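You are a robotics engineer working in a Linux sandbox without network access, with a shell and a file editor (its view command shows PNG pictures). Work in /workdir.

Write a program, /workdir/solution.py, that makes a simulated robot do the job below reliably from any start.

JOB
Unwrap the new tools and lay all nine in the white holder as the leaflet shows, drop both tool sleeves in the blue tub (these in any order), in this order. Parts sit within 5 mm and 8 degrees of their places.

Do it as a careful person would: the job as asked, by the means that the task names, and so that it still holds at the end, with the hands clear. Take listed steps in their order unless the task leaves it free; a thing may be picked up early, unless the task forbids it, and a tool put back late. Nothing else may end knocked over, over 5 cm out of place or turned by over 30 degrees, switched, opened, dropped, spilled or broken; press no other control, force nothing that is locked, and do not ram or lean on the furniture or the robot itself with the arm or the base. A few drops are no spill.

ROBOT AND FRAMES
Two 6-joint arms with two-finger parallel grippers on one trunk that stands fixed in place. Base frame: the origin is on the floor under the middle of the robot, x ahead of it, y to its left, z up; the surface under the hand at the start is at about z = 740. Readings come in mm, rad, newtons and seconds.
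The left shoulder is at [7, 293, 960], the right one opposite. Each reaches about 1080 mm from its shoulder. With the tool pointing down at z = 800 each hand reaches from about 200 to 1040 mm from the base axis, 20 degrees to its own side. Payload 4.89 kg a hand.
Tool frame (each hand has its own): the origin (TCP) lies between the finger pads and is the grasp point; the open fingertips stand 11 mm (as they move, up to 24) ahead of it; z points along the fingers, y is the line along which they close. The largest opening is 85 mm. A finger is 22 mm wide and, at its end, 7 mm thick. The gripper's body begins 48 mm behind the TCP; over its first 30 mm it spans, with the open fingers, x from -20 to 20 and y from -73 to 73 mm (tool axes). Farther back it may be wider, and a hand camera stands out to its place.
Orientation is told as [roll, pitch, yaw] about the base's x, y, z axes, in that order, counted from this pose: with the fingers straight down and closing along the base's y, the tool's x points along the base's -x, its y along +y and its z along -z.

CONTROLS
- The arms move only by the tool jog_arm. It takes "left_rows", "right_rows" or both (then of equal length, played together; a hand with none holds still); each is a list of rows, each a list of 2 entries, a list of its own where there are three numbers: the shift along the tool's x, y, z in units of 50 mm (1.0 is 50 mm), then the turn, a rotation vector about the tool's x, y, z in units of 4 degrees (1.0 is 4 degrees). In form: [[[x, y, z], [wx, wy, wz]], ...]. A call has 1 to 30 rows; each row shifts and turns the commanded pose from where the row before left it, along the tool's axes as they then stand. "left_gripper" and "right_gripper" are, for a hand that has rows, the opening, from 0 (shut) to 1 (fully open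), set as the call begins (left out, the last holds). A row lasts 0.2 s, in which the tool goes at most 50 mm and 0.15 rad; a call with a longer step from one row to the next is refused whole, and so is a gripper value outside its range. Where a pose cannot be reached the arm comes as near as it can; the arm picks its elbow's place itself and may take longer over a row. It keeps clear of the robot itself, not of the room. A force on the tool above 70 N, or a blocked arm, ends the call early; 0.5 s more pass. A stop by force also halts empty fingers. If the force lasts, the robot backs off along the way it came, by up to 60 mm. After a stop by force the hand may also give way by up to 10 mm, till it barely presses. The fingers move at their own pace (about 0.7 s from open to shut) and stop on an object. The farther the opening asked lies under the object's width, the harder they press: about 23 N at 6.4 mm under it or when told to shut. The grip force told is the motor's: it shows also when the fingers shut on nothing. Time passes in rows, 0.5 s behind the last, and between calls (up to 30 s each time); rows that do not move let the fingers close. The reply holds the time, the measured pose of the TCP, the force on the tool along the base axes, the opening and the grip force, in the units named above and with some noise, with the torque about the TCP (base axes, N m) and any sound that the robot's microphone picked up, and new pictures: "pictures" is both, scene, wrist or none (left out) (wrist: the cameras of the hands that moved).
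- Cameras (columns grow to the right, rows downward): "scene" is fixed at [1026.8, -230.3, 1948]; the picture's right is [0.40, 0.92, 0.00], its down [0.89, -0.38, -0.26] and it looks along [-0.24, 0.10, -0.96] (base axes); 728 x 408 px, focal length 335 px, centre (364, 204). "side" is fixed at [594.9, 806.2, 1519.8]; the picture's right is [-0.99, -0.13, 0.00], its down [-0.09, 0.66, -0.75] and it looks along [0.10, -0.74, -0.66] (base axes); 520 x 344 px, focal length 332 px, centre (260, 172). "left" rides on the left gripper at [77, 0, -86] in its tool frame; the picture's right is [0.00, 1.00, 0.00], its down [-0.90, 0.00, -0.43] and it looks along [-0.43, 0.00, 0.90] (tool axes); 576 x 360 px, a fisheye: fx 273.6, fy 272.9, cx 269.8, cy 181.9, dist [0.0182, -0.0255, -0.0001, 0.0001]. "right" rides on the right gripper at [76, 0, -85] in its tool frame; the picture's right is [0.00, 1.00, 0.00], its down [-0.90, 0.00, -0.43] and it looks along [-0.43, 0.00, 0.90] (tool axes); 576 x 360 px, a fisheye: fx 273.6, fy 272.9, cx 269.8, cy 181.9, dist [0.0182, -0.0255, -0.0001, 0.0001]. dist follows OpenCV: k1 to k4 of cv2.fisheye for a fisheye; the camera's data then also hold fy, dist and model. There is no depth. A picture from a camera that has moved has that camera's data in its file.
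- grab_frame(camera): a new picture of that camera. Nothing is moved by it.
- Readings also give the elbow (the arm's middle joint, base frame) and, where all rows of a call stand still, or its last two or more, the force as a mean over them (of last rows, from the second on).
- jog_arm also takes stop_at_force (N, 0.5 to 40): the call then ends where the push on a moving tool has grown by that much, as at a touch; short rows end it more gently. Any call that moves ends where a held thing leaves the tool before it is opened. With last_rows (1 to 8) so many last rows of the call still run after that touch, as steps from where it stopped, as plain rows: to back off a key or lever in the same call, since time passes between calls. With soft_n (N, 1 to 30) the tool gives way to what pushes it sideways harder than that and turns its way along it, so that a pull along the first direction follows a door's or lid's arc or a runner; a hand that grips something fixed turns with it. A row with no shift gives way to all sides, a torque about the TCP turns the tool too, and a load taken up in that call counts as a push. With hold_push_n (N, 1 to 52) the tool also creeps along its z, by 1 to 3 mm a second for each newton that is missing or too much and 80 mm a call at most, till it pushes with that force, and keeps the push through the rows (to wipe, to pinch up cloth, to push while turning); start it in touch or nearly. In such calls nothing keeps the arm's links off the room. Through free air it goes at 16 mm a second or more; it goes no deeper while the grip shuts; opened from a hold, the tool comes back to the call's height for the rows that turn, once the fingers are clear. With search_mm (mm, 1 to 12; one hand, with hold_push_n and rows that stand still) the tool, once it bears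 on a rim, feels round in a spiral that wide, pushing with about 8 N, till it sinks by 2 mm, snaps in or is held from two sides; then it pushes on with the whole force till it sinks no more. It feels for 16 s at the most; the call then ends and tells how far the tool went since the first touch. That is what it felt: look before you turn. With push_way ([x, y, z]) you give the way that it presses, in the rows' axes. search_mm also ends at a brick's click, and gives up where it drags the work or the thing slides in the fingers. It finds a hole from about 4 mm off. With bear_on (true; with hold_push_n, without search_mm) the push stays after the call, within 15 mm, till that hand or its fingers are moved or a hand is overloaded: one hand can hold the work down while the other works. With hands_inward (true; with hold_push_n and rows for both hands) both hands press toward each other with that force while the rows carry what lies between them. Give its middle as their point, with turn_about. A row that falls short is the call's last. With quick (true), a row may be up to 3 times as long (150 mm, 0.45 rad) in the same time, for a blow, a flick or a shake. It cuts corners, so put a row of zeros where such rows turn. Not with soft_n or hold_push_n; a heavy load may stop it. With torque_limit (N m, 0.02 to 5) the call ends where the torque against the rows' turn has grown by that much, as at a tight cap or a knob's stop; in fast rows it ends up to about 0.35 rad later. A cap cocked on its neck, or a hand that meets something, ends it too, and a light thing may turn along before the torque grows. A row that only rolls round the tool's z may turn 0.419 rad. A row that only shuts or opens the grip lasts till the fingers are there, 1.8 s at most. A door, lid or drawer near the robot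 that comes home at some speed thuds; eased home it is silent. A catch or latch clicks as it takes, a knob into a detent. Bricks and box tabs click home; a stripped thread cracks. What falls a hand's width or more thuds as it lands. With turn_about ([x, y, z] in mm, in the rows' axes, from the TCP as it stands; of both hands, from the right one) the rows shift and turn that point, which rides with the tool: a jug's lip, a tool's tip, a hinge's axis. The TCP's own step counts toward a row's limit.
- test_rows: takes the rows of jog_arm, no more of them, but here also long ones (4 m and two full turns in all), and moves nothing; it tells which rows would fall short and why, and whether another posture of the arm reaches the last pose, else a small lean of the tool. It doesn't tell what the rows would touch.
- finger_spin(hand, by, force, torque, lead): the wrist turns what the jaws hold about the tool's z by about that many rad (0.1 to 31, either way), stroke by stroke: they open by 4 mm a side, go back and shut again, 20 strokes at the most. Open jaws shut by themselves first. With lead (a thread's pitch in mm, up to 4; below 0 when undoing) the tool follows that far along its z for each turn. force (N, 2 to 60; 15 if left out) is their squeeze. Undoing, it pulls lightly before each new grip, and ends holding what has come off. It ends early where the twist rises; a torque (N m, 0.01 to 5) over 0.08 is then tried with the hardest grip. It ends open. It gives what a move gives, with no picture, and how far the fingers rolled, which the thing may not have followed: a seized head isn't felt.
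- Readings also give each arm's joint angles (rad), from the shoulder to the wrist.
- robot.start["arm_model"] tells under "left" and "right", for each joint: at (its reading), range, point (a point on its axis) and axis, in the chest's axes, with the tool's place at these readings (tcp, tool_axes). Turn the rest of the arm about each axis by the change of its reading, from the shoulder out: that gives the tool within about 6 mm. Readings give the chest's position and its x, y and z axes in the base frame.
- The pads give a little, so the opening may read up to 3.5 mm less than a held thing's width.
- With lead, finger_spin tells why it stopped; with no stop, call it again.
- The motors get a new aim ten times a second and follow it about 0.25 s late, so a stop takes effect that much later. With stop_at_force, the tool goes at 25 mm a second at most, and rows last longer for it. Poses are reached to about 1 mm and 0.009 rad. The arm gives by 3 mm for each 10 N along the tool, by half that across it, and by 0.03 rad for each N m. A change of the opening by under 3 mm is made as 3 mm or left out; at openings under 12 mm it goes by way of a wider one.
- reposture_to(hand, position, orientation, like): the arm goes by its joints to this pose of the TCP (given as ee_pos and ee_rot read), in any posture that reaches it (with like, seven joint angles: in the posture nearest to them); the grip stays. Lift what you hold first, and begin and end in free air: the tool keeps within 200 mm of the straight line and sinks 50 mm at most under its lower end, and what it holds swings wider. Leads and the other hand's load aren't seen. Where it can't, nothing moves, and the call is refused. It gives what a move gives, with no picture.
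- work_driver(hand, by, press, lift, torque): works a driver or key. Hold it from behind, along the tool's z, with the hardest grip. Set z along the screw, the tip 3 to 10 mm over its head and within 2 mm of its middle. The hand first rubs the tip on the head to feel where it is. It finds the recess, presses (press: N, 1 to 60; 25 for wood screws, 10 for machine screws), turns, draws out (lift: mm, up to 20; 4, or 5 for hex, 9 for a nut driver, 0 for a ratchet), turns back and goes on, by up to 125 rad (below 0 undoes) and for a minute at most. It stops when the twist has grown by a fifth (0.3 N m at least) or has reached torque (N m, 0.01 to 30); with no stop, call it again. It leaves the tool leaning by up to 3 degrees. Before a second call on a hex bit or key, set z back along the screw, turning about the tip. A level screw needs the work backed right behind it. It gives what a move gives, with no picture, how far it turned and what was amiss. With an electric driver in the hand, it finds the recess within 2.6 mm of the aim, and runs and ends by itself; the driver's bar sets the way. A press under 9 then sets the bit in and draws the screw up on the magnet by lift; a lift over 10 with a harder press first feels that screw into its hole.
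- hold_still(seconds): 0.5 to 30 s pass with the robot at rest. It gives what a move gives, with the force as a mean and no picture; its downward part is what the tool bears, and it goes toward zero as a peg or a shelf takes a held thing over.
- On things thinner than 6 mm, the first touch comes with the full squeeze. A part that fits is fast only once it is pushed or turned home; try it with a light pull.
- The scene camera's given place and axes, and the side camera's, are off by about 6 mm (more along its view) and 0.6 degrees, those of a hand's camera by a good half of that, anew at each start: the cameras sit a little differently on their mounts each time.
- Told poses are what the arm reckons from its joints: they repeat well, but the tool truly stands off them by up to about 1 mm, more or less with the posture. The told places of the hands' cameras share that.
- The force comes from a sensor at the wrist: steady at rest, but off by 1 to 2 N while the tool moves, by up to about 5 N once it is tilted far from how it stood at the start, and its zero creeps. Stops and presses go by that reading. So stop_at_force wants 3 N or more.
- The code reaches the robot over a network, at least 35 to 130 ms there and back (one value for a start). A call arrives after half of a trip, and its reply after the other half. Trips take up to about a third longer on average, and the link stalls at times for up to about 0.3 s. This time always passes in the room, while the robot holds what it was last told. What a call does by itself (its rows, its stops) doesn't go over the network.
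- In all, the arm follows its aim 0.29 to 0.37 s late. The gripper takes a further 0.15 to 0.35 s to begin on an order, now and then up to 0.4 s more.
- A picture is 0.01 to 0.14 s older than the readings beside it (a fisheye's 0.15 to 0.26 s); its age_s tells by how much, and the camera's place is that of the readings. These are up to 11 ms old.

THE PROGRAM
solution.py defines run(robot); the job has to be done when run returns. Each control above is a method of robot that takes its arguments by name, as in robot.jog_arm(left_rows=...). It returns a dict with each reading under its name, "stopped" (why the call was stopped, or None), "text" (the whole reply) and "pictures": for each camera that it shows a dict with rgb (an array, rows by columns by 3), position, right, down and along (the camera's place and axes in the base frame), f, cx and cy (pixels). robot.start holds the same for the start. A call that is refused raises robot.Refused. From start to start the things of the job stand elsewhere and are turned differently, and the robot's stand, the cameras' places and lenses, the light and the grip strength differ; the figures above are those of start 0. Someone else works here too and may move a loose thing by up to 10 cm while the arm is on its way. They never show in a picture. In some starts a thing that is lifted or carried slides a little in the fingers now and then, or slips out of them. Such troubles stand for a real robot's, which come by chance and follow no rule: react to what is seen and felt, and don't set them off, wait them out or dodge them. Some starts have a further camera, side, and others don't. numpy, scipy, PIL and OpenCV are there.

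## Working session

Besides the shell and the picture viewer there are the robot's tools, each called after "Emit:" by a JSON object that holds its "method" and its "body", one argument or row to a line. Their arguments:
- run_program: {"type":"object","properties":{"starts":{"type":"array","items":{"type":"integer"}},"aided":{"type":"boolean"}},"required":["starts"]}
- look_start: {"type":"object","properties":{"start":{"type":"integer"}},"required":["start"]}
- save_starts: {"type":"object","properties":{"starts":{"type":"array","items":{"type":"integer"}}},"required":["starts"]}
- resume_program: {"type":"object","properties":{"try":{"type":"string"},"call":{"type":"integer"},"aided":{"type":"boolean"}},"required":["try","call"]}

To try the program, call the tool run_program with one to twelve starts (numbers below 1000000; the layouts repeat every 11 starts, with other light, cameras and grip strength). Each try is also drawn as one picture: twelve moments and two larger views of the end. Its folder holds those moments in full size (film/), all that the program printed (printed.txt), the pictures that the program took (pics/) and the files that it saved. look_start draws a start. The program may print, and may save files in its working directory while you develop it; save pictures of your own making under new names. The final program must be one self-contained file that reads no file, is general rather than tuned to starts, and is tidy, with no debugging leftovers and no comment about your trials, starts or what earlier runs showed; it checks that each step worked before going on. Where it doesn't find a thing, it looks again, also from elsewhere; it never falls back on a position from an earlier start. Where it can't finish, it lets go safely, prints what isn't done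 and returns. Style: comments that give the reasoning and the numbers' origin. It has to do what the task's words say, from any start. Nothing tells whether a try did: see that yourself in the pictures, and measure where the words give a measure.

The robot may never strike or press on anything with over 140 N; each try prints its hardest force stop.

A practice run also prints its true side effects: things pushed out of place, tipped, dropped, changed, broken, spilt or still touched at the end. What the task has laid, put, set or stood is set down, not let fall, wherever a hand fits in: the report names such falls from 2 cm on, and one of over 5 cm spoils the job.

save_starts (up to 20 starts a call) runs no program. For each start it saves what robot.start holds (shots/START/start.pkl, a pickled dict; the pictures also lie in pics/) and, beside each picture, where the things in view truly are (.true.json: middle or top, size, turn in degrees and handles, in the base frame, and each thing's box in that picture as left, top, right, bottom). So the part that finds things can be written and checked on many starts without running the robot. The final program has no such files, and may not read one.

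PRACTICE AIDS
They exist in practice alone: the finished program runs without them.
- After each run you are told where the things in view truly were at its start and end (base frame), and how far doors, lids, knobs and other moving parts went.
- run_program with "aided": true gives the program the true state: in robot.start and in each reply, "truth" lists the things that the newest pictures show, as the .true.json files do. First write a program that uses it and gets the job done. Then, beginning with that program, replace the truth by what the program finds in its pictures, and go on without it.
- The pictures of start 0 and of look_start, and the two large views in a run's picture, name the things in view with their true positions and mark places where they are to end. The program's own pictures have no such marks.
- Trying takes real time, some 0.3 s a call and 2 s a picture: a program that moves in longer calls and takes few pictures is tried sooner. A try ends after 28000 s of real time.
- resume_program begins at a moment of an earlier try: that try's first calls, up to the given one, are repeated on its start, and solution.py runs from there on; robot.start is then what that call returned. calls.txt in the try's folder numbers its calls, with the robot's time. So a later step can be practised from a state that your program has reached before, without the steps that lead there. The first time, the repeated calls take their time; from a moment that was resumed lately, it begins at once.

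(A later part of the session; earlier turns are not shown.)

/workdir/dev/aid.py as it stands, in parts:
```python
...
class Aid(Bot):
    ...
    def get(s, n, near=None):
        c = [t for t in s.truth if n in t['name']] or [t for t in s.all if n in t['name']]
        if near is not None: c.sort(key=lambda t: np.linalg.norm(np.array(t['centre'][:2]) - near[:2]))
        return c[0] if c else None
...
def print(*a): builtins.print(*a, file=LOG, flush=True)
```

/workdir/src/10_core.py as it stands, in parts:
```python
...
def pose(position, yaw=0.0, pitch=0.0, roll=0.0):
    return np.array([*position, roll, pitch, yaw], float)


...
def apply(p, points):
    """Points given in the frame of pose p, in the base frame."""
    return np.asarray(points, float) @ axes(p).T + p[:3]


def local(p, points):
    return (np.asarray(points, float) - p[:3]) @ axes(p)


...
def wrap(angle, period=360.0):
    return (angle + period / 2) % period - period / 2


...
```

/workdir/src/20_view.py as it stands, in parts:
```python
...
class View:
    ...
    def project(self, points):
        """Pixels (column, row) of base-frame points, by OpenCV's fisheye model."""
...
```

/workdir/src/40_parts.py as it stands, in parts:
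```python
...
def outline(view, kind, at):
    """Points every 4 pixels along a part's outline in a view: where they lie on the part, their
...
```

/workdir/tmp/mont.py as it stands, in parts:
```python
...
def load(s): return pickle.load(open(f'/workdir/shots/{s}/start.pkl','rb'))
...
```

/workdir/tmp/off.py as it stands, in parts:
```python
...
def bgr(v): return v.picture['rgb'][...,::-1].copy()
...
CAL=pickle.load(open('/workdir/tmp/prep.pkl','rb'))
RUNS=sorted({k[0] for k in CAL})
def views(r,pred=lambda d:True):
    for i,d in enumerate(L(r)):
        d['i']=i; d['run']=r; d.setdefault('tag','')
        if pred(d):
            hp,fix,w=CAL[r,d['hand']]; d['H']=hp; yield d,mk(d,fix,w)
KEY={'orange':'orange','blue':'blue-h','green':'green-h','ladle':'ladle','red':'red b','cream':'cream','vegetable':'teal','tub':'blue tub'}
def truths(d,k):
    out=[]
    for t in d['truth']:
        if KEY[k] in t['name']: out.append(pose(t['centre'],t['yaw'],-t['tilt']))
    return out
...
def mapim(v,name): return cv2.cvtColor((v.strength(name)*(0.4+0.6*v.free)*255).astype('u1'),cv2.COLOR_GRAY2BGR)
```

```bash
cd /workdir; cat dev/base.py dev/aid.py
```

```text
import math, time, pickle
import numpy as np, cv2
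from scipy.spatial.transform import Rotation as Rot

DOWN = np.diag([-1.0, 1.0, -1.0])
def rot(yaw=0.0, pitch=0.0, roll=0.0):
    return np.array([roll, pitch, yaw], float)

class Bot:
    def __init__(s, robot):
        s.r = robot; s.last = robot.start; s.n = 0; s.truth = {}
    def take(s, rep):
        s.last = rep
        if rep.get('stopped'): print('STOP', rep['stopped'])
        return rep
    def pos(s, h): return np.array(s.last[h + '_ee_pos'], float)
    def R(s, h): return Rot.from_euler('xyz', s.last[h + '_ee_rot']).as_matrix() @ DOWN
    def eul(s, h):
        e = np.degrees(s.last[h + '_ee_rot']); j = s.last[h + '_joint angles']
        guess = math.degrees(j[6] - j[0]) * (1 if h == 'left' else -1)
        e[2] = guess + (e[2] - guess + 180) % 360 - 180
        return e
    def move(s, h, p=None, R=None, grip=None, step=40.0, turn=8.0, **kw):
        p0 = s.pos(h); e0 = s.eul(h)
        p = p0 if p is None else np.array(p, float)
        e = e0 if R is None else np.array(R, float)
        n = max(1, math.ceil(np.linalg.norm(p - p0) / step), math.ceil(np.linalg.norm(e - e0) / turn))
        Rs = [Rot.from_euler('xyz', e0 + (e - e0) * i / n, degrees=True).as_matrix() @ DOWN for i in range(n + 1)]
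        rows = [[(A.T @ (p - p0) / n / 50).tolist(), (np.degrees(Rot.from_matrix(A.T @ B).as_rotvec()) / 4).tolist()] for A, B in zip(Rs, Rs[1:])]
        for i in range(0, len(rows), 30):
            a = {h + '_rows': rows[i:i + 30]}
            if grip is not None: a[h + '_gripper'] = grip / 85.0
            rep = s.take(s.r.jog_arm(**a, **kw))
            if rep['stopped']: break
        return rep
    def grip(s, h, w, n=1):
        return s.take(s.r.jog_arm(**{h + '_rows': [[[0,0,0],[0,0,0]]] * n, h + '_gripper': w / 85.0}))
    def look(s, c):
        rep = s.r.grab_frame(camera=c)
        if 'truth' in rep: s.truth = rep['truth']
        return rep['pictures'][c]
    def say(s, h, tag=''):
        L = s.last
        print(tag, h, 't', L['t'], 'p', L[h + '_ee_pos'], 'r', L[h + '_ee_rot'], 'F', L[h + '_ft_force'], 'M', L[h+'_moment'], 'w', L[h + '_width'], 'g', L[h + '_finger_force'])
def tip(w): return 11 - 43.04 + math.sqrt(57.15 ** 2 - (w / 2 - 4.9) ** 2)
def M(e): return Rot.from_euler('xyz', e, degrees=True).as_matrix()
class Aid(Bot):
    def setup(s):
        s.truth = s.r.start['truth']; s.all = list(s.truth)
        sl = np.array(min(t['centre'] for t in s.truth if t['name'] == 'tool sleeve')[:2])
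        s.o = np.r_[np.round((sl - [613, -505]) / 50) * 50, 0]
        s.H = s.o + [705, -63, 750]; s.data = []; s.t0 = time.time()
    def snap(s, h, tag):
        pic = s.look(h)
        s.data.append(dict(hand=h, pic=pic, pos=s.pos(h), R=s.R(h), w=s.last[h + '_width'], truth=s.truth, o=s.o, tag=tag))
    def get(s, n, near=None):
        c = [t for t in s.truth if n in t['name']] or [t for t in s.all if n in t['name']]
        if near is not None: c.sort(key=lambda t: np.linalg.norm(np.array(t['centre'][:2]) - near[:2]))
        return c[0] if c else None
    def clock(s, tag): print(f'[{tag}] sim {s.last["t"]:.0f} real {time.time() - s.t0:.0f}')
    def rel(s, n, near):
        t = s.get(n, near); print('     ', n, (np.array(t['centre']) - s.H).tolist(), t.get('yaw'), t.get('tilt'))
    def put(s, h, n, c, yaw, pitch, gx, gz, w, op, tgt, tpitch, tyaw=0, lift=60):
        c = np.array(c, float); Rp = M([0, pitch, yaw])
        p = c + Rp @ [gx, 0, 0] + [0, 0, gz + tip(w)]
        s.move(h, [*s.pos(h)[:2], max(s.pos(h)[2], 880)])
        s.move(h, p + [0, 0, 110], rot(yaw), grip=op); s.snap(h, 'over ' + n)
        s.move(h, p + [0, 0, 40], rot(yaw)); s.snap(h, 'near ' + n)
        s.move(h, p, rot(yaw), step=15); s.grip(h, 0); s.say(h, 'grip ' + n); s.snap(h, 'gripped ' + n)
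        g = Rp.T @ (p - c)
        s.move(h, p + [0, 0, lift], step=20); s.snap(h, 'lifted ' + n); s.rel(n, p)
        q = s.H + tgt + M([0, tpitch, tyaw]) @ g
        s.move(h, [*q[:2], p[2] + lift], rot(tyaw, tpitch - pitch), step=30); s.say(h, 'carried')
        s.move(h, q + [0, 0, 25], rot(tyaw, tpitch - pitch), step=15); s.snap(h, 'above ' + n); s.rel(n, q)
        s.move(h, q + [0, 0, -4], rot(tyaw, tpitch - pitch), step=4, stop_at_force=4); print('   dz', (s.pos(h) - q).round(1), s.last[h + '_ft_force'])
        s.grip(h, w + 10); s.snap(h, 'released ' + n); s.rel(n, q)
        s.move(h, q + [0, 0, 60], rot(tyaw), step=20); s.move(h, q + [40, 0, 90], rot(tyaw), grip=85); s.snap(h, 'placed ' + n); s.rel(n, q)
        s.clock(n)
def stretch(h, p, R):
    sg = 1 if h == 'right' else -1
    W = np.array(p) - 242 * R[:, 2] - [60, -420 * sg, 960]
    phi = math.atan2(W[1], W[0]) - sg * math.asin(127 / math.hypot(W[0], W[1]))
    n = np.array([-math.sin(phi), math.cos(phi), 0]); a = np.cross(R[:, 2], n); a /= np.linalg.norm(a)
    return np.linalg.norm(W - 100 * a - sg * 127 * n), phi
def lean(h, p, yaw, limit=805):
    for th in range(0, 66, 2):
        phi = stretch(h, p, DOWN)[1]
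        for _ in range(2):
            A = Rot.from_rotvec(math.radians(th) * np.array([math.sin(phi), -math.cos(phi), 0])).as_matrix() @ M([0, 0, yaw])
            d, phi = stretch(h, p, A @ DOWN)
        if d < limit: break
    e = Rot.from_matrix(A).as_euler('xyz', degrees=True); e[2] = yaw + (e[2] - yaw + 180) % 360 - 180
    return e, th, d
import builtins
LOG = open('log.txt', 'w')
def print(*a): builtins.print(*a, file=LOG, flush=True)
```

```bash
cd /workdir; cat dev/e5.py dev/e8.py; cat tmp/grid.py tmp/show.py tmp/prep.py; ls runs/008_start0 runs/008_start0/*|head -60
```

```text
def run(robot):
    b = Aid(robot); b.setup(); h = 'right'
    def show(*names):
        for t in b.truth:
            if any(n in t['name'] for n in names): print('      ', t['name'], (np.array(t['centre']) - b.o).tolist(), t.get('yaw'), t.get('tilt'), (np.array(t['corners']) - b.o).astype(int).tolist() if 'corners' in t else '', t.get('top_z', ''))
    b.move('left', (600, 400, 1050), rot())
    b.move(h, b.o + [720, -500, 950], rot()); b.snap(h, 'sleeves')
    S = sorted([t for t in b.truth if t['name'] == 'tool sleeve'], key=lambda t: t['centre'][0])
    cream = b.get('cream'); bare = cream is not None and abs(cream['centre'][0] - b.o[0] - 713) > 15
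    park = []
    for k, t in enumerate(S):
        if k == 1 and bare: park.append(np.array(t['centre'])); continue
        c = np.array(t['corners']); end = c[np.argsort(c[:, 1])[:2]].mean(0); L = [238, 178][k]
        p = np.array([end[0], end[1] + [10, 6][k], 765.5])
        b.move(h, p + [0, 0, 70], rot(90), grip=40); b.snap(h, 'tip')
        b.move(h, p, rot(90), step=20); b.clock('down'); b.grip(h, 0); b.say(h, 'pinch'); b.snap(h, 'pinch'); b.clock('pinch'); show('ladle', 'cream', 'sleeve')
        b.move(h, p + [0, 0.1 * L, 0.55 * L], rot(90), step=20); b.snap(h, 'up'); b.look('scene'); show('ladle', 'cream'); b.clock('up')
        b.move(h, p + [0, -0.5 * L, 0.45 * L], rot(90), step=20); b.look('scene'); show('ladle', 'cream')
        q = p + [0, -L - 25, 25]
        b.move(h, q, rot(90), step=25); b.look('scene'); show('ladle', 'cream'); b.clock('back')
        b.move(h, q - [0, 0, 40], rot(90), step=5, stop_at_force=4); b.say(h, 'side table')
        b.grip(h, 30); b.move(h, q + [0, 0, 120], rot(90)); b.snap(h, 'parked'); show('ladle', 'cream', 'sleeve'); b.clock('parked')
        park.append(q + [0, L / 2, 0])
    b.move(h, b.o + [680, -480, 950], rot(0), grip=85); b.snap(h, 'unwrapped'); b.clock('away')
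    for i in range(3): b.take(robot.hold_still(seconds=2)); b.clock('still')
    b.look('scene'); show('ladle', 'cream', 'sleeve', 'red')
    lad = b.get('ladle'); c = np.array(lad['centre'])
    for d, e in [([0, 60, 130], rot(90)), ([0, 110, 80], rot(90)), ([0, 0, 110], rot(0)), ([-70, 20, 60], rot(0, -40))]:
        b.move(h, c + d, e); b.snap(h, 'ladle')
    b.clock('views')
    b.put(h, 'ladle', c, lad['yaw'], -13, 0, -5, 10, 36, [69.2 - 76.5, -53.6, 20], 0, lift=80)
    b.move(h, b.o + [720, -480, 900], rot(0)); b.snap(h, 'cream'); t = b.get('cream')
    if t and abs(t['yaw']) < 120: b.put(h, 'cream', t['centre'], t['yaw'], 0, -18, -4.5, 20, 36, [27.2, -181, 13], 0)
    b.move(h, b.H + [20, -53, 150], rot(0)); b.snap(h, 'ladle in')
    b.move(h, b.H + [20, -53, 150], rot(90)); b.snap(h, 'ladle in')
    b.look('scene'); tub = b.get('blue tub')
    for k in (0, 1):
        b.move(h, [*park[k][:2], 900], rot(90), grip=70); b.snap(h, 'lying'); t = b.get('tool sleeve', park[k]); show('sleeve')
        p = np.array([*t['centre'][:2], 765.5])
        b.move(h, p + [0, 0, 15], rot(90)); b.move(h, p, rot(90), step=4, stop_at_force=5); b.grip(h, 0); b.say(h, 'pinch mid')
        b.move(h, p + [0, 0, 190], rot(90), step=25); b.snap(h, 'hanging'); b.look('scene'); show('sleeve')
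        yaw = tub['yaw'] % 180; yaw = float(np.clip(yaw + 180 if yaw < 15 else yaw, 0, 164))
        c = np.array(tub['centre']); u = (c - [60, -420, 0]) * [1, 1, 0]; u /= np.linalg.norm(u)
        q = c * [1, 1, 0] - 20 * u
        e, th, d = lean(h, q + [0, 0, 830], yaw, 810); print('lean', th, d, e)
        b.move(h, b.o + [800, -400, 955], rot(yaw))
        b.move(h, q + [0, 0, 950], e); b.say(h, 'over tub'); b.snap(h, 'over tub'); b.look('scene')
        b.move(h, q + [0, 0, 830], e, step=20); b.say(h, 'in tub'); b.snap(h, 'in tub'); b.look('scene'); show('sleeve')
        b.grip(h, 40); b.move(h, q + [0, 0, 950] - 50 * u, e); b.snap(h, 'dropped'); b.look('scene'); show('sleeve', 'blue tub'); b.clock('dropped')
        b.move(h, b.o + [800, -400, 955], rot(90))
    pickle.dump(b.data, open('data.pkl', 'wb'))
def run(robot):
    b = Aid(robot); b.setup(); h = 'right'
    V = int(np.argmin(abs(np.array([556.1,472.3,544.1,552.9,555.0,593.8,540.9]) - robot.start['left_ee_pos'][0])))
    def show(tag, cam='left'):
        b.look(cam); T = b.truth
        c = [t for t in T if 'cream' in t['name']]; s = [t for t in T if t['name'] == 'tool sleeve' and t['centre'][0] > 590]
        d = c and s and (np.array(c[0]['centre']) - s[0]['centre']).round()
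        print(tag, c and (c[0]['centre'], c[0]['yaw'], c[0]['tilt']), 'apart', d, 'w', b.last['right_width'], b.last['left_width'], b.last['right_ft_force'], b.last['left_ft_force'], round(time.time() - b.t0))
    def finish(p):
        b.move('left', (690, -150, 880), rot(-90, -35), grip=85)
        b.move(h, p + [0, 0, 40], rot(90), grip=40); b.move(h, p, rot(90), step=20); b.grip(h, 0); show('tip')
        b.move(h, p + [0, 18, 98], rot(90), step=20); show('up')
        b.move(h, p + [0, -40, 110], rot(90), step=20); show('back')
        builtins.print('variant', V)
    H = b.H; p = np.array([664, -511, 765.5]); g = np.array([663.5, -457, 766.3])
    if V == 4:
        b.move('left', (690, -170, 860), rot(-90, -35))
        q = np.array([690, -338, 765.5])
        b.move(h, q + [0, 0, 70], rot(90), grip=25); b.move(h, q, rot(90), step=20); b.grip(h, 0); show('corner pinch')
        b.move(h, q + [10, -30, 90], rot(90), step=20); show('corner up')
        b.move(h, q + [0, -5, 25], rot(90), step=20); b.move(h, q + [12, 0, 2], rot(90), step=10); b.grip(h, 25); show('down')
        b.move(h, q + [0, 0, 80], rot(90)); b.look('left')
        t = [t for t in b.truth if t['name'] == 'tool sleeve' and t['centre'][0] > 590][0]
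        c = np.array(t['corners']); end = c[np.argsort(c[:, 1])[:2]].mean(0)
        b.move(h, [end[0], end[1], 850], rot(90))
        return finish(np.array([end[0], end[1] + 6, 765.5]))
    b.move('left', H + [-25, 300, 150], rot(-90, -15), grip=30)
    b.move(h, g + [0, 0, 70], rot(90), grip=45); b.move(h, g, rot(87), step=20); b.grip(h, 0); show('held', 'right')
    b.move(h, g + [0, 0, 80], rot(90), step=25)
    if V in (0, 5, 6):
        G = H + [-25, 55, 26.3 + 1]
        b.move(h, G + [0, 0, 70], rot(90, 0), step=40); b.move(h, G, rot(90, 0), step=15); show('laid')
        if V == 0:
            q = G + [20, 108.5 + 13, -1]
            b.move('left', q + [0, 0, 50], rot(-90), grip=30); show('over')
            b.move('left', q, rot(-90), step=15); b.grip('left', 0); show('pinch')
            b.move('left', q + [14, 0, 4], step=4); show('pull')
            b.move('left', q + [28, 0, 4], step=4, stop_at_force=6); show('pull')
            b.grip('left', 25); b.move('left', q + [20, 30, 70]); show('after')
        if V == 5:
            q = G + [8, 90, 12.5]
            b.move('left', q + [0, 30, 50], rot(-90, -20), grip=36); show('over')
            b.move('left', q + [0, 8, 2], rot(-90, -20), step=15); b.grip('left', 0); show('pinch')
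            b.move('left', q + [18, 8, 2], step=4, stop_at_force=6); show('pull')
            b.move('left', q + [34, 8, -2], step=4, stop_at_force=6); show('pull')
            b.grip('left', 25); b.move('left', q + [20, 50, 70]); show('after')
        if V == 6:
            q = G + [8, 97, 14]
            b.move('left', q + [0, 30, 50], rot(-90, -10), grip=0); b.move('left', q + [0, 4, 12], rot(-90, -10)); show('over')
            b.move('left', q + [0, 4, -4], step=3, stop_at_force=5); show('press')
            b.move('left', b.pos('left') + [12, 0, 0], step=3); show('swipe')
            b.move('left', b.pos('left') + [14, 0, -2], step=3); show('swipe')
            b.move('left', q + [20, 50, 70]); show('after')
        b.move(h, G + [0, 0, 70], rot(90), step=25)
    if V == 1:
        G = H + [136 - 5, -180, 26.3 + 6]
        b.move('left', H + [136, 80, 70], rot(-90, -45), grip=85)
        b.move(h, G + [0, 0, 60], rot(90, 5), step=40); b.move(h, G, rot(90, 5), step=10); show('laid')
        for i in range(2):
            b.move(h, G + [-27, 0, 0], step=4); show('wipe')
            b.move(h, G + [-27, 0, 20], step=10); b.move(h, G + [0, 0, 20]); show('lifted')
            if i == 0: b.move(h, G + [0, 0, -2], step=10)
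        b.move(h, G + [0, 0, 70], rot(90))
    if V == 2:
        G = H + [0, -279 - 100, 26.3 + 7 + 7]
        b.move('left', H + [0, -120, 100], rot(-90, -45), grip=85)
        b.move(h, G + [0, 0, 40], rot(90, 6)); b.move(h, G, rot(90, 6), step=10); show('laid')
        b.move(h, G + [0, 30, -1], step=5); show('scrape')
        b.move(h, G + [0, 60, -4], step=5); show('scrape')
        b.move(h, G + [0, 60, 40], rot(90)); show('after')
    if V == 3:
        G = H + [40, -40, 150]; u = np.array([-.7071, .7071, 0]); v = np.array([.7071, .7071, 0]); ax = G + [0, 0, -20.3]
        b.move(h, G, rot(135), step=40)
        E = rot(45, 0, -90)
        b.move('left', ax + 230 * u + 22 * v + [0, 0, 60], E, grip=45); b.move('left', ax + 160 * u + 22 * v, E); show('before')
        q = ax + (82 + 24.8) * u + 22 * v
        b.move('left', q, E, step=15); b.grip('left', 14); show('shut')
        b.move('left', q + 12 * v, step=3); show('pull')
        b.grip('left', 0); b.move('left', q + 26 * v, step=3, stop_at_force=6); show('pull')
        b.grip('left', 40); b.move('left', q + 70 * u); show('after')
        b.move('left', H + [-25, 300, 200], rot(-45, 0, -20))
    b.move(h, g + [0, 0, 80], rot(90), step=40); b.move(h, g + [0, 0, 1], rot(90), step=20); b.grip(h, 40); show('put back', 'right')
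    b.move(h, g + [0, 0, 40], rot(90))
    finish(p)
import sys,cv2,numpy as np,os
def grid(files,cols=3,sc=1.0,out='/workdir/tmp/a.png',rot=False):
    ims=[]
    for f in files:
        im=cv2.imread(f) if isinstance(f,str) else f
        if rot: im=im[::-1,::-1].copy()
        im=cv2.resize(im,None,fx=sc,fy=sc,interpolation=cv2.INTER_CUBIC)
        if isinstance(f,str): cv2.putText(im,os.path.basename(f)[:-4],(5,16),0,0.5,(0,255,255),1)
        ims.append(im)
    H=max(i.shape[0] for i in ims); W=max(i.shape[1] for i in ims)
    rows=(len(ims)+cols-1)//cols
    g=np.zeros((H*rows,W*cols,3),np.uint8)
    for k,i in enumerate(ims): g[k//cols*H:k//cols*H+i.shape[0],k%cols*W:k%cols*W+i.shape[1]]=i
    cv2.imwrite(out,g)
if __name__=='__main__':
    grid(sys.argv[4:],int(sys.argv[2]),float(sys.argv[3]),'/workdir/tmp/'+sys.argv[1]+'.png')
import pickle,sys,cv2,numpy as np
sys.path.insert(0,'/workdir/tmp')
from grid import grid
def show(items,cols=3,sc=1.0):
    ims=[]
    for d in items:
        im=d['pic']['rgb'][...,::-1].copy(); cv2.putText(im,str(d.get('tag','')),(5,16),0,0.5,(0,255,255),1); ims.append(im)
    grid(ims,cols,sc)
def L(r): return pickle.load(open(f'/workdir/runs/{r}/data.pkl','rb'))
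from off import *
out={}
for r in ['006_start0','006_start5','006_start8','007_start1','007_start3','007_start8']+[f'008_start{s}' for s in (0,1,3,6,7,9)]:
    D=L(r); o=D[0]['o']; H=pose((705+o[0],-63.5+o[1],750))
    for h in ('left','right'):
        S=[d for d in D if d['hand']==h and apart(d['pos'],H)<480 and 'tub' not in str(d.get('tag'))][:36]
        if not S: continue
        V=[mk(d) for d in S]; hp,fix,n=fit_holder(V,H,np.zeros(6),[8,5,3,2]); w=plate_colour(V,hp)
        out[r,h]=(hp,fix,w); print(r,h,(hp-H)[[0,1,5]].round(1),fix.round(1),n,w.round(2))
pickle.dump(out,open('prep.pkl','wb'))
runs/008_start0/calls.txt
runs/008_start0/data.pkl
runs/008_start0/film.png
runs/008_start0/log.txt
runs/008_start0/printed.txt
runs/008_start0/solution.py

runs/008_start0:
calls.txt
data.pkl
film
film.png
log.txt
pics
printed.txt
solution.py

runs/008_start0/film:
00_0s.png
01_14s.png
02_30s.png
03_36s.png
04_53s.png
05_68s.png
06_89s.png
07_108s.png
08_124s.png
09_138s.png
10_161s.png
11_169s.png

runs/008_start0/pics:
000_left.json
000_left.png
000_right.json
000_right.png
000_scene.json
000_scene.png
000_side.json
000_side.png
003_right.json
003_right.png
006_right.json
006_right.png
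009_right.json
009_right.png
012_right.json
012_right.png
013_scene.json
013_scene.png
015_scene.json
015_scene.png
017_scene.json
017_scene.png
022_right.json
022_right.png
024_right.json
024_right.png
028_right.json
028_right.png
```

View /workdir/start0/pics/000_scene.png

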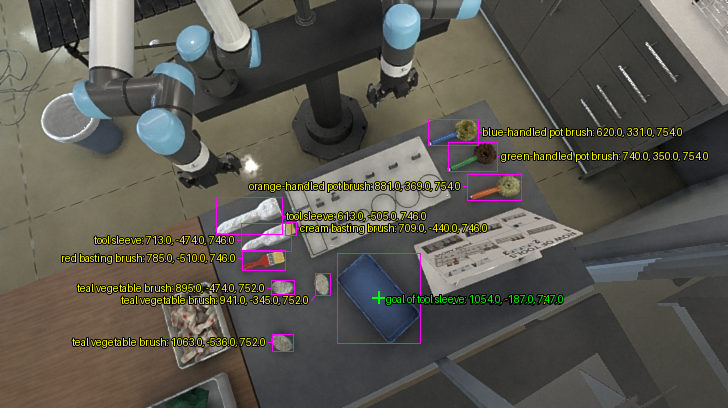

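```bash
cd /workdir; cat > tmp/lay.py <<'E'
import json,numpy as np,glob
for s in range(11):
    T={}
    for f in glob.glob(f'shots/{s}/pics/000_*.true.json'):
        for t in json.load(open(f))['things']: T[(t['name'],tuple(t['centre']))]=t
    T=list(T.values())
    sl=np.array(min(t['centre'] for t in T if t['name']=='tool sleeve')[:2]); H=np.round((sl-[613,-505])/50)*50+[705,-63]
    print(s,'H',H,'; '.join(f"{t['name'].split()[0].split('-')[0] if 'tub' not in t['name'] else 'TUB'} {t['centre'][0]-H[0]:.0f},{t['centre'][1]-H[1]:.0f}/{t.get('yaw',0):.0f}" for t in sorted(T,key=lambda t:t['name']) if 'sleeve' not in t['name']))
E
python3 tmp/lay.py; python3 -c "
import json;d=json.load(open('/workdir/shots/0/pics/000_scene.true.json'));print(d.keys());print([t for t in d['things'] if 'sleeve' in t['name']][0])"
```

```text
0 H [705. -63.] TUB 349,-124/-163; blue -85,394/87; cream 4,-377/89; gravy -92,-429/90; green 35,413/90; orange 176,432/84; red 80,-447/84; teal 236,-282/175; teal 190,-411/-117; teal 358,-473/40
1 H [655.  87.] TUB 365,-149/-12; blue -88,403/89; gravy -92,-429/90; green 28,432/82; orange 155,434/87; red 83,-431/84; teal 186,-358/25; teal 265,-565/164; teal 94,-557/-178
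2 H [705.  87.] TUB 226,-124/-90; blue -94,439/98; cream 7,-389/86; gravy -92,-430/90; green 24,404/89; orange 148,396/86; red 123,-379/77; teal 303,-329/-53; teal 231,-505/-29; teal 62,-537/169
3 H [755. 137.] TUB 284,-146/-100; blue -82,454/88; cream 147,-570/8; green 31,409/84; orange 162,359/85; red 72,-386/87; teal 175,-334/-174; teal 269,-397/102; teal 301,-526/-134
4 H [605.  87.] TUB 331,-233/-176; blue -100,383/88; cream 10,-394/85; gravy -92,-429/90; green 12,432/89; orange 202,371/95; red 93,-401/91; teal 324,-364/167; teal 186,-443/78; teal 133,-545/-88
5 H [705.  87.] TUB 376,-219/160; blue -96,411/94; cream 39,-545/-170; gravy -92,-429/90; green 29,446/98; orange 144,427/92; red 80,-394/100; teal 232,-380/-7; teal 180,-549/-179; teal 263,-457/175
6 H [755. -63.] TUB 357,-188/-154; blue -102,411/91; gravy -92,-429/90; green 33,409/96; orange 158,375/97; red 112,-406/73; teal 286,-489/174; teal 249,-374/172; teal 202,-491/96
7 H [755. 137.] TUB 227,-139/-91; blue -93,444/82; cream 10,-382/94; gravy -92,-430/90; green 29,454/96; orange 146,393/94; red 139,-335/176; teal 291,-336/-36; teal 266,-451/174; teal 135,-458/-16
8 H [655. -13.] TUB 235,-152/-93; blue -98,410/101; cream 291,-389/-84; gravy -92,-430/90; green 32,388/83; orange 144,427/92; red 39,-550/16; tea 186,-705/0; teal 91,-359/176; teal 169,-454/26; teal 285,-541/54
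9 H [655. -13.] TUB 357,-171/51; blue -100,389/86; cream 12,-409/84; gravy -92,-429/90; green 35,399/89; orange 156,394/90; red 47,-551/-11; teal 109,-390/160; teal 233,-432/-134; teal 223,-531/171
10 H [655.  87.] TUB 235,-142/-90; blue -83,398/92; cream 98,-534/3; gravy -92,-429/90; green 38,426/87; orange 148,404/85; red 83,-400/86; tea 187,-705/0; teal 167,-334/-82; teal 258,-335/-164; teal 250,-531/102; TUB 188,-707/-90
dict_keys(['time_s', 'things'])
{'name': 'tool sleeve', 'centre': [613.0, -505.0, 746.0], 'corners': [[574.0, -388.0, 740.0], [606.0, -626.0, 742.0], [620.0, -626.0, 742.0], [653.0, -388.0, 740.0]], 'top_z': 772.0, 'box': [216, 197, 282, 234]}
```

```bash
cd /workdir/tmp; cat > t_fit.py <<'E'
from off import *
rng=np.random.default_rng(0)
import collections
res=collections.defaultdict(list)
def kindof(tag):
    for k in KEY:
        if k in tag or (k=='vegetable' and 'teal' in tag): return k
for r in RUNS:
    if r.startswith('006'): continue
    for d,v in views(r,lambda d:kindof(str(d['tag'])) is not None and str(d['tag']).split()[0] in('over','near','gripped','lifted','above','released','placed')):
        k=kindof(d['tag']); st=d['tag'].split()[0]
        if k=='tub': continue
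        T=truths(d,k)
        if not T: continue
        t=min(T,key=lambda t:np.linalg.norm(t[:3]-d['pos']))
        if k=='ladle' and st in('over','near','gripped','lifted'): t[4]=-13
        g=t+np.r_[rng.normal(0,2.5,2),0,0,0,rng.normal(0,2)]
        t0=time.time()
        p,share,n=fit([v],KINDS[k],g,(10,10,0.3,0.3,0.3,10),8)
        e=np.r_[local(pose(t[:3],t[5]),p[:3])[:2],wrap(p[5]-t[5])]
        kk='pot' if k in('orange','blue','green') else k
        res[kk,st].append((*e,share,n,time.time()-t0))
for k in sorted(res):
    a=np.array(res[k]); print(k,len(a),'mean',a[:,:3].mean(0).round(1),'sd',a[:,:3].std(0).round(1),'max',abs(a[:,:3]).max(0).round(1),'share',a[:,3].min().round(2),a[:,3].mean().round(2),'n',a[:,4].min(),'t',a[:,5].mean().round(2))
E
python3 t_fit.py
```

```text
('cream', 'above') 7 mean [-1.9  1.5  1.7] sd [2.4 2.6 2.3] max [5.9 4.7 3.8] share 0.41 0.62 n 38.0 t 0.06
('cream', 'gripped') 7 mean [-1.1 -0.2 -0.8] sd [0.8 3.2 2.7] max [2.5 4.4 3.7] share 0.5 0.62 n 34.0 t 0.05
('cream', 'lifted') 7 mean [-0.8  0.5  0.1] sd [0.7 1.7 1.4] max [1.7 2.8 2.4] share 0.72 0.77 n 49.0 t 0.05
('cream', 'near') 7 mean [-1.1  0.5 -0.2] sd [1.  1.2 0.3] max [2.7 1.8 0.6] share 0.62 0.76 n 68.0 t 0.05
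('cream', 'over') 7 mean [ 1.5  0.1 -0.1] sd [1.  1.3 0.5] max [3.3 2.1 0.7] share 0.62 0.74 n 66.0 t 0.05
('cream', 'placed') 7 mean [ 1.6 -0.4 -0.4] sd [0.7 0.7 0.4] max [2.5 1.8 0.9] share 0.68 0.74 n 78.0 t 0.05
('cream', 'released') 7 mean [-1.6 -0.2  0. ] sd [1.9 0.7 0.5] max [4.1 1.6 0.8] share 0.34 0.44 n 29.0 t 0.06
('ladle', 'above') 6 mean [2.4 0.8 0.7] sd [16.3  1.3  0.8] max [32.5  3.5  2.1] share 0.45 0.53 n 52.0 t 0.05
('ladle', 'gripped') 6 mean [10.6 -0.3 -0.3] sd [7.4 1.3 0.2] max [23.5  2.6  0.5] share 0.65 0.77 n 73.0 t 0.05
('ladle', 'lifted') 6 mean [ 8.7 -0.2  0. ] sd [4.6 1.1 0.5] max [16.7  1.7  0.7] share 0.66 0.77 n 80.0 t 0.05
('ladle', 'near') 6 mean [ 2.3 -1.5 -1.6] sd [1.6 1.4 1. ] max [4.8 3.4 2.6] share 0.41 0.47 n 69.0 t 0.05
('ladle', 'over') 6 mean [ 1.7 -2.2 -1.2] sd [1.4 1.9 1.2] max [3.7 5.  2.2] share 0.39 0.45 n 52.0 t 0.04
('ladle', 'placed') 6 mean [ 3.5 -0.5  0.8] sd [0.9 0.8 0.3] max [4.9 1.6 1.1] share 0.38 0.48 n 50.0 t 0.04
('ladle', 'released') 6 mean [ 3.9 -0.2  0.8] sd [2.9 0.7 0.9] max [6.6 1.  1.6] share 0.31 0.43 n 43.0 t 0.05
('pot', 'above') 9 mean [-0.2 -1.8 -0. ] sd [4.3 1.9 0.4] max [7.  4.6 0.7] share 0.69 0.81 n 73.0 t 0.04
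('pot', 'gripped') 9 mean [ 3.3 -1.4  0.1] sd [2.7 1.5 0.4] max [6.7 3.2 0.6] share 0.67 0.86 n 69.0 t 0.05
('pot', 'lifted') 9 mean [ 4.2 -0.5 -0.1] sd [3.3 3.  0.5] max [10.7  7.1  1. ] share 0.05 0.83 n 6.0 t 0.04
('pot', 'near') 9 mean [ 4.6 -1.7  0. ] sd [3.4 1.4 0.3] max [10.   4.   0.5] share 0.46 0.79 n 51.0 t 0.04
('pot', 'over') 9 mean [ 5.7 -1.6  0.1] sd [3.7 1.3 0.3] max [10.2  3.9  0.7] share 0.9 0.95 n 70.0 t 0.04
('pot', 'placed') 9 mean [ 4.1 -1.6  0.1] sd [1.7 2.3 0.2] max [6.8 4.9 0.4] share 0.89 0.93 n 67.0 t 0.04
('pot', 'released') 9 mean [ 1.1 -1.4  0.2] sd [2.6 2.1 0.3] max [6.4 4.5 0.7] share 0.58 0.77 n 69.0 t 0.04
('red', 'above') 3 mean [1.1 1.8 2. ] sd [1.  1.1 0.6] max [2.3 2.7 2.8] share 0.77 0.81 n 48.0 t 0.05
('red', 'gripped') 3 mean [0.6 3.  2.7] sd [1.  0.7 0.9] max [1.4 3.8 3.4] share 0.52 0.62 n 42.0 t 0.05
('red', 'lifted') 3 mean [0.6 2.4 2.2] sd [0.9 0.5 0.2] max [1.2 2.9 2.4] share 0.78 0.84 n 51.0 t 0.05
('red', 'near') 3 mean [0.6 0.8 0.1] sd [1.5 0.4 0.2] max [2.4 1.4 0.3] share 0.67 0.71 n 84.0 t 0.05
('red', 'over') 3 mean [ 3.1 -0.3  0.7] sd [1.5 0.4 0.2] max [4.6 0.8 0.9] share 0.67 0.7 n 73.0 t 0.05
('red', 'placed') 3 mean [ 2.8 -0.4  0.1] sd [1.4 1.  0.2] max [4.7 1.6 0.3] share 0.68 0.7 n 81.0 t 0.05
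('red', 'released') 3 mean [1.3 1.2 1.4] sd [1.1 1.8 0.6] max [2.8 3.4 2. ] share 0.61 0.61 n 37.0 t 0.06
('vegetable', 'above') 7 mean [0.4 0.3 0.2] sd [1.4 1.1 0.4] max [2.2 1.8 1. ] share 0.56 0.61 n 37.0 t 0.05
('vegetable', 'gripped') 7 mean [ 0.3 -0.1  0.1] sd [0.7 0.8 0.8] max [1.6 1.5 2.1] share 0.61 0.72 n 40.0 t 0.04
('vegetable', 'lifted') 7 mean [-0.3 -0.2  0. ] sd [1.1 0.7 1.2] max [2.  1.1 2.1] share 0.65 0.83 n 42.0 t 0.04
('vegetable', 'near') 7 mean [-0.3  0.2  0.4] sd [1.2 1.1 0.9] max [2.3 2.  2.1] share 0.6 0.78 n 51.0 t 0.04
('vegetable', 'over') 7 mean [-0.2 -0.3 -1.2] sd [0.7 3.1 3.5] max [1.5 4.7 5.6] share 0.46 0.53 n 27.0 t 0.05
('vegetable', 'placed') 7 mean [ 0.7  0.8 -0.3] sd [4.1 3.4 6.3] max [ 5.4  4.4 11.8] share 0.21 0.32 n 14.0 t 0.05
('vegetable', 'released') 7 mean [-0.  -0.2 -0.2] sd [1.6 0.8 1.7] max [2.5 1.2 3.4] share 0.41 0.5 n 34.0 t 0.05
```

```bash
cd /workdir/tmp; cat > t_v.py <<'E'
from off import *
import sys
def crop(v,kind,ats,sc=3,pad=15,look=None):
    im=bgr(v) if look is None else mapim(v,look)
    P=np.vstack([v.project(apply(ats[0],c)) for _,c in kind.shape])
    x0,y0=np.maximum(P.min(0)-pad,0).astype(int); x1,y1=np.minimum(P.max(0)+pad,[576,360]).astype(int)
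    im=cv2.resize(im[y0:y1,x0:x1],None,fx=sc,fy=sc,interpolation=cv2.INTER_CUBIC)
    for at,col in zip(ats,[(0,255,0),(255,0,255)]):
        P,N,lk=outline(v,kind,at)
        for x,y in ((v.project(apply(at,P))-[x0,y0]+0.5)*sc-0.5).round().astype(int): cv2.circle(im,(int(x),int(y)),1,col,-1)
    return im
if __name__=='__main__':
    ims=[]
    for r in ['007_start1','007_start3','007_start8']:
        for d,v in views(r,lambda d:str(d['tag']) in ('near orange','near blue-h','near green-h','near blue','near green')):
            k=[k for k in('orange','blue','green') if k in d['tag']][0]
            t=truths(d,k)[0]; p,s,n=fit([v],KINDS[k],t,(10,10,.3,.3,.3,10),8)
            print(r,k,t,local(pose(t[:3],t[5]),p[:3]).round(1),CAL[r,'left'][1].round(1))
            ims.append(crop(v,KINDS[k],[t,p],2))
    montage(ims,9,1)
E
python3 t_v.py
```

```text
007_start1 orange [810. 521. 754.   0.  -4.  87.] [ 5.6 -1.6  0.1] [-0.8  2.6  0.8  0.5 -0.1 -0. ]
007_start1 blue [567. 490. 754.   0.  -4.  89.] [ 5.6 -2.4  0.1] [-0.8  2.6  0.8  0.5 -0.1 -0. ]
007_start1 green [683. 519. 754.   0.  -4.  82.] [ 5.6 -2.4  0.2] [-0.8  2.6  0.8  0.5 -0.1 -0. ]
007_start3 orange [917. 496. 754.   0.  -4.  85.] [0.9 0.3 0.1] [ 2.3  4.9 -4.5 -0.1  0.   0.2]
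007_start3 blue [673. 591. 754.   0.  -4.  88.] [ 1.3 -0.2  0.1] [ 2.3  4.9 -4.5 -0.1  0.   0.2]
007_start3 green [786. 546. 754.   0.  -4.  84.] [1.  0.1 0.1] [ 2.3  4.9 -4.5 -0.1  0.   0.2]
007_start8 orange [799. 414. 754.   0.  -4.  92.] [ 9.7 -4.   0.1] [-3.8  6.4  1.8 -0.2  0.1  0.1]
007_start8 blue [557. 397. 754.   0.  -4. 101.] [ 9.8 -3.6  0.1] [-3.8  6.4  1.8 -0.2  0.1  0.1]
007_start8 green [687. 375. 754.   0.  -4.  83.] [ 7.7 -3.   0.1] [-3.8  6.4  1.8 -0.2  0.1  0.1]
```

View /workdir/tmp/a.png

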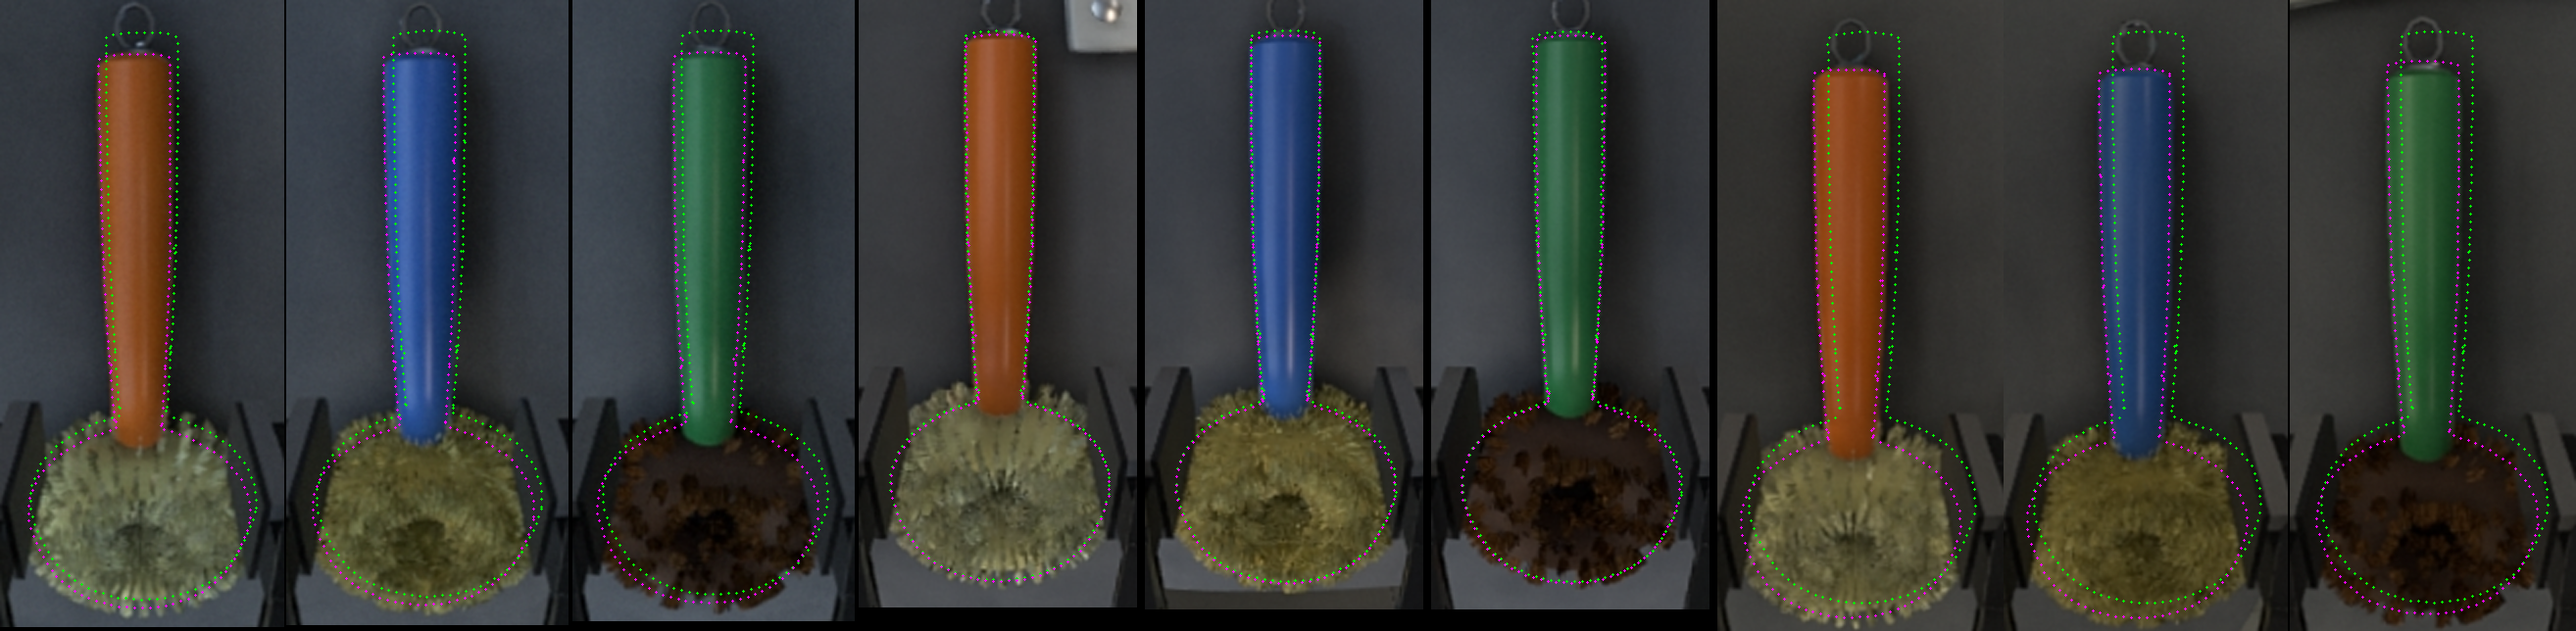

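```bash
cd /workdir/tmp; cat > t_v2.py <<'E'
from t_v import *
ims=[]
for r in ['008_start0','008_start3','008_start7']:
    for d,v in views(r,lambda d:str(d['tag']) in ('near ladle','lifted ladle','above ladle','placed ladle')):
        k='ladle'; t=truths(d,k)[0]; t0=t.copy()
        if d['tag'].split()[0] in('near','lifted'): t[4]=-13
        p,s,n=fit([v],KINDS[k],t,(10,10,.3,.3,.3,10),6)
        print(r,d['tag'],t0,d['pos'],local(pose(t[:3],t[5]),p[:3]).round(1),CAL[r,'right'][1].round(1))
        ims.append(crop(v,KINDS[k],[t,p],2))
montage(ims,12,1)
E
python3 t_v2.py
```

```text
008_start0 near ladle [ 615. -481.  746.    0.  -13.   91.] [ 614.7 -481.7  806.4] [ 2.  -2.7  0. ] [  0.   -0.2 -10.8   0.1  -0.1  -0.4]
008_start0 lifted ladle [ 614. -482.  826.    0.  -13.   91.] [ 614.4 -481.5  845.9] [ 4.9 -1.5  0. ] [  0.   -0.2 -10.8   0.1  -0.1  -0.4]
008_start0 above ladle [ 698. -116.  795.    0.   -3.    0.] [ 702.7 -116.4  814.5] [ 6.2 -0.4  0. ] [  0.   -0.2 -10.8   0.1  -0.1  -0.4]
008_start0 placed ladle [ 698. -117.  771.    0.    0.    0.] [ 742.5 -116.   879.9] [ 3.4 -1.4  0. ] [  0.   -0.2 -10.8   0.1  -0.1  -0.4]
008_start3 near ladle [ 661. -303.  746.    0.  -13.   91.] [ 660.8 -302.8  806. ] [ 4.6  0.4 -0. ] [ 4.5  3.   3.3  0.1 -0.4 -0.2]
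008_start3 lifted ladle [ 661. -303.  826.    0.  -13.   91.] [ 660.9 -303.5  845.8] [9.2 1.5 4.8] [ 4.5  3.   3.3  0.1 -0.4 -0.2]
008_start3 above ladle [748.  83. 796.   0.   0.   0.] [752.2  82.9 815.4] [ 2.6 -0.2 -0.1] [ 4.5  3.   3.3  0.1 -0.4 -0.2]
008_start3 placed ladle [748.  84. 770.   0.   0.   0.] [792.3  83.6 879.5] [ 3.1 -0.   0. ] [ 4.5  3.   3.3  0.1 -0.4 -0.2]
008_start7 near ladle [ 660. -278.  746.    0.  -13.   90.] [ 660.2 -277.9  806.2] [ 1.2 -1.8  6.6] [ 1.2  1.6 -1.9 -0.1 -0.5  0.1]
008_start7 lifted ladle [ 659. -278.  826.    0.  -13.   90.] [ 659.4 -278.1  846.3] [ 3.6 -1.7  0. ] [ 1.2  1.6 -1.9 -0.1 -0.5  0.1]
008_start7 above ladle [747.  82. 794.   0.  -3.   0.] [752.3  82.3 814.3] [14.8  0.3  0.1] [ 1.2  1.6 -1.9 -0.1 -0.5  0.1]
008_start7 placed ladle [748.  83. 770.   0.   0.   0.] [791.7  83.  879. ] [4.2 0.2 0. ] [ 1.2  1.6 -1.9 -0.1 -0.5  0.1]
```

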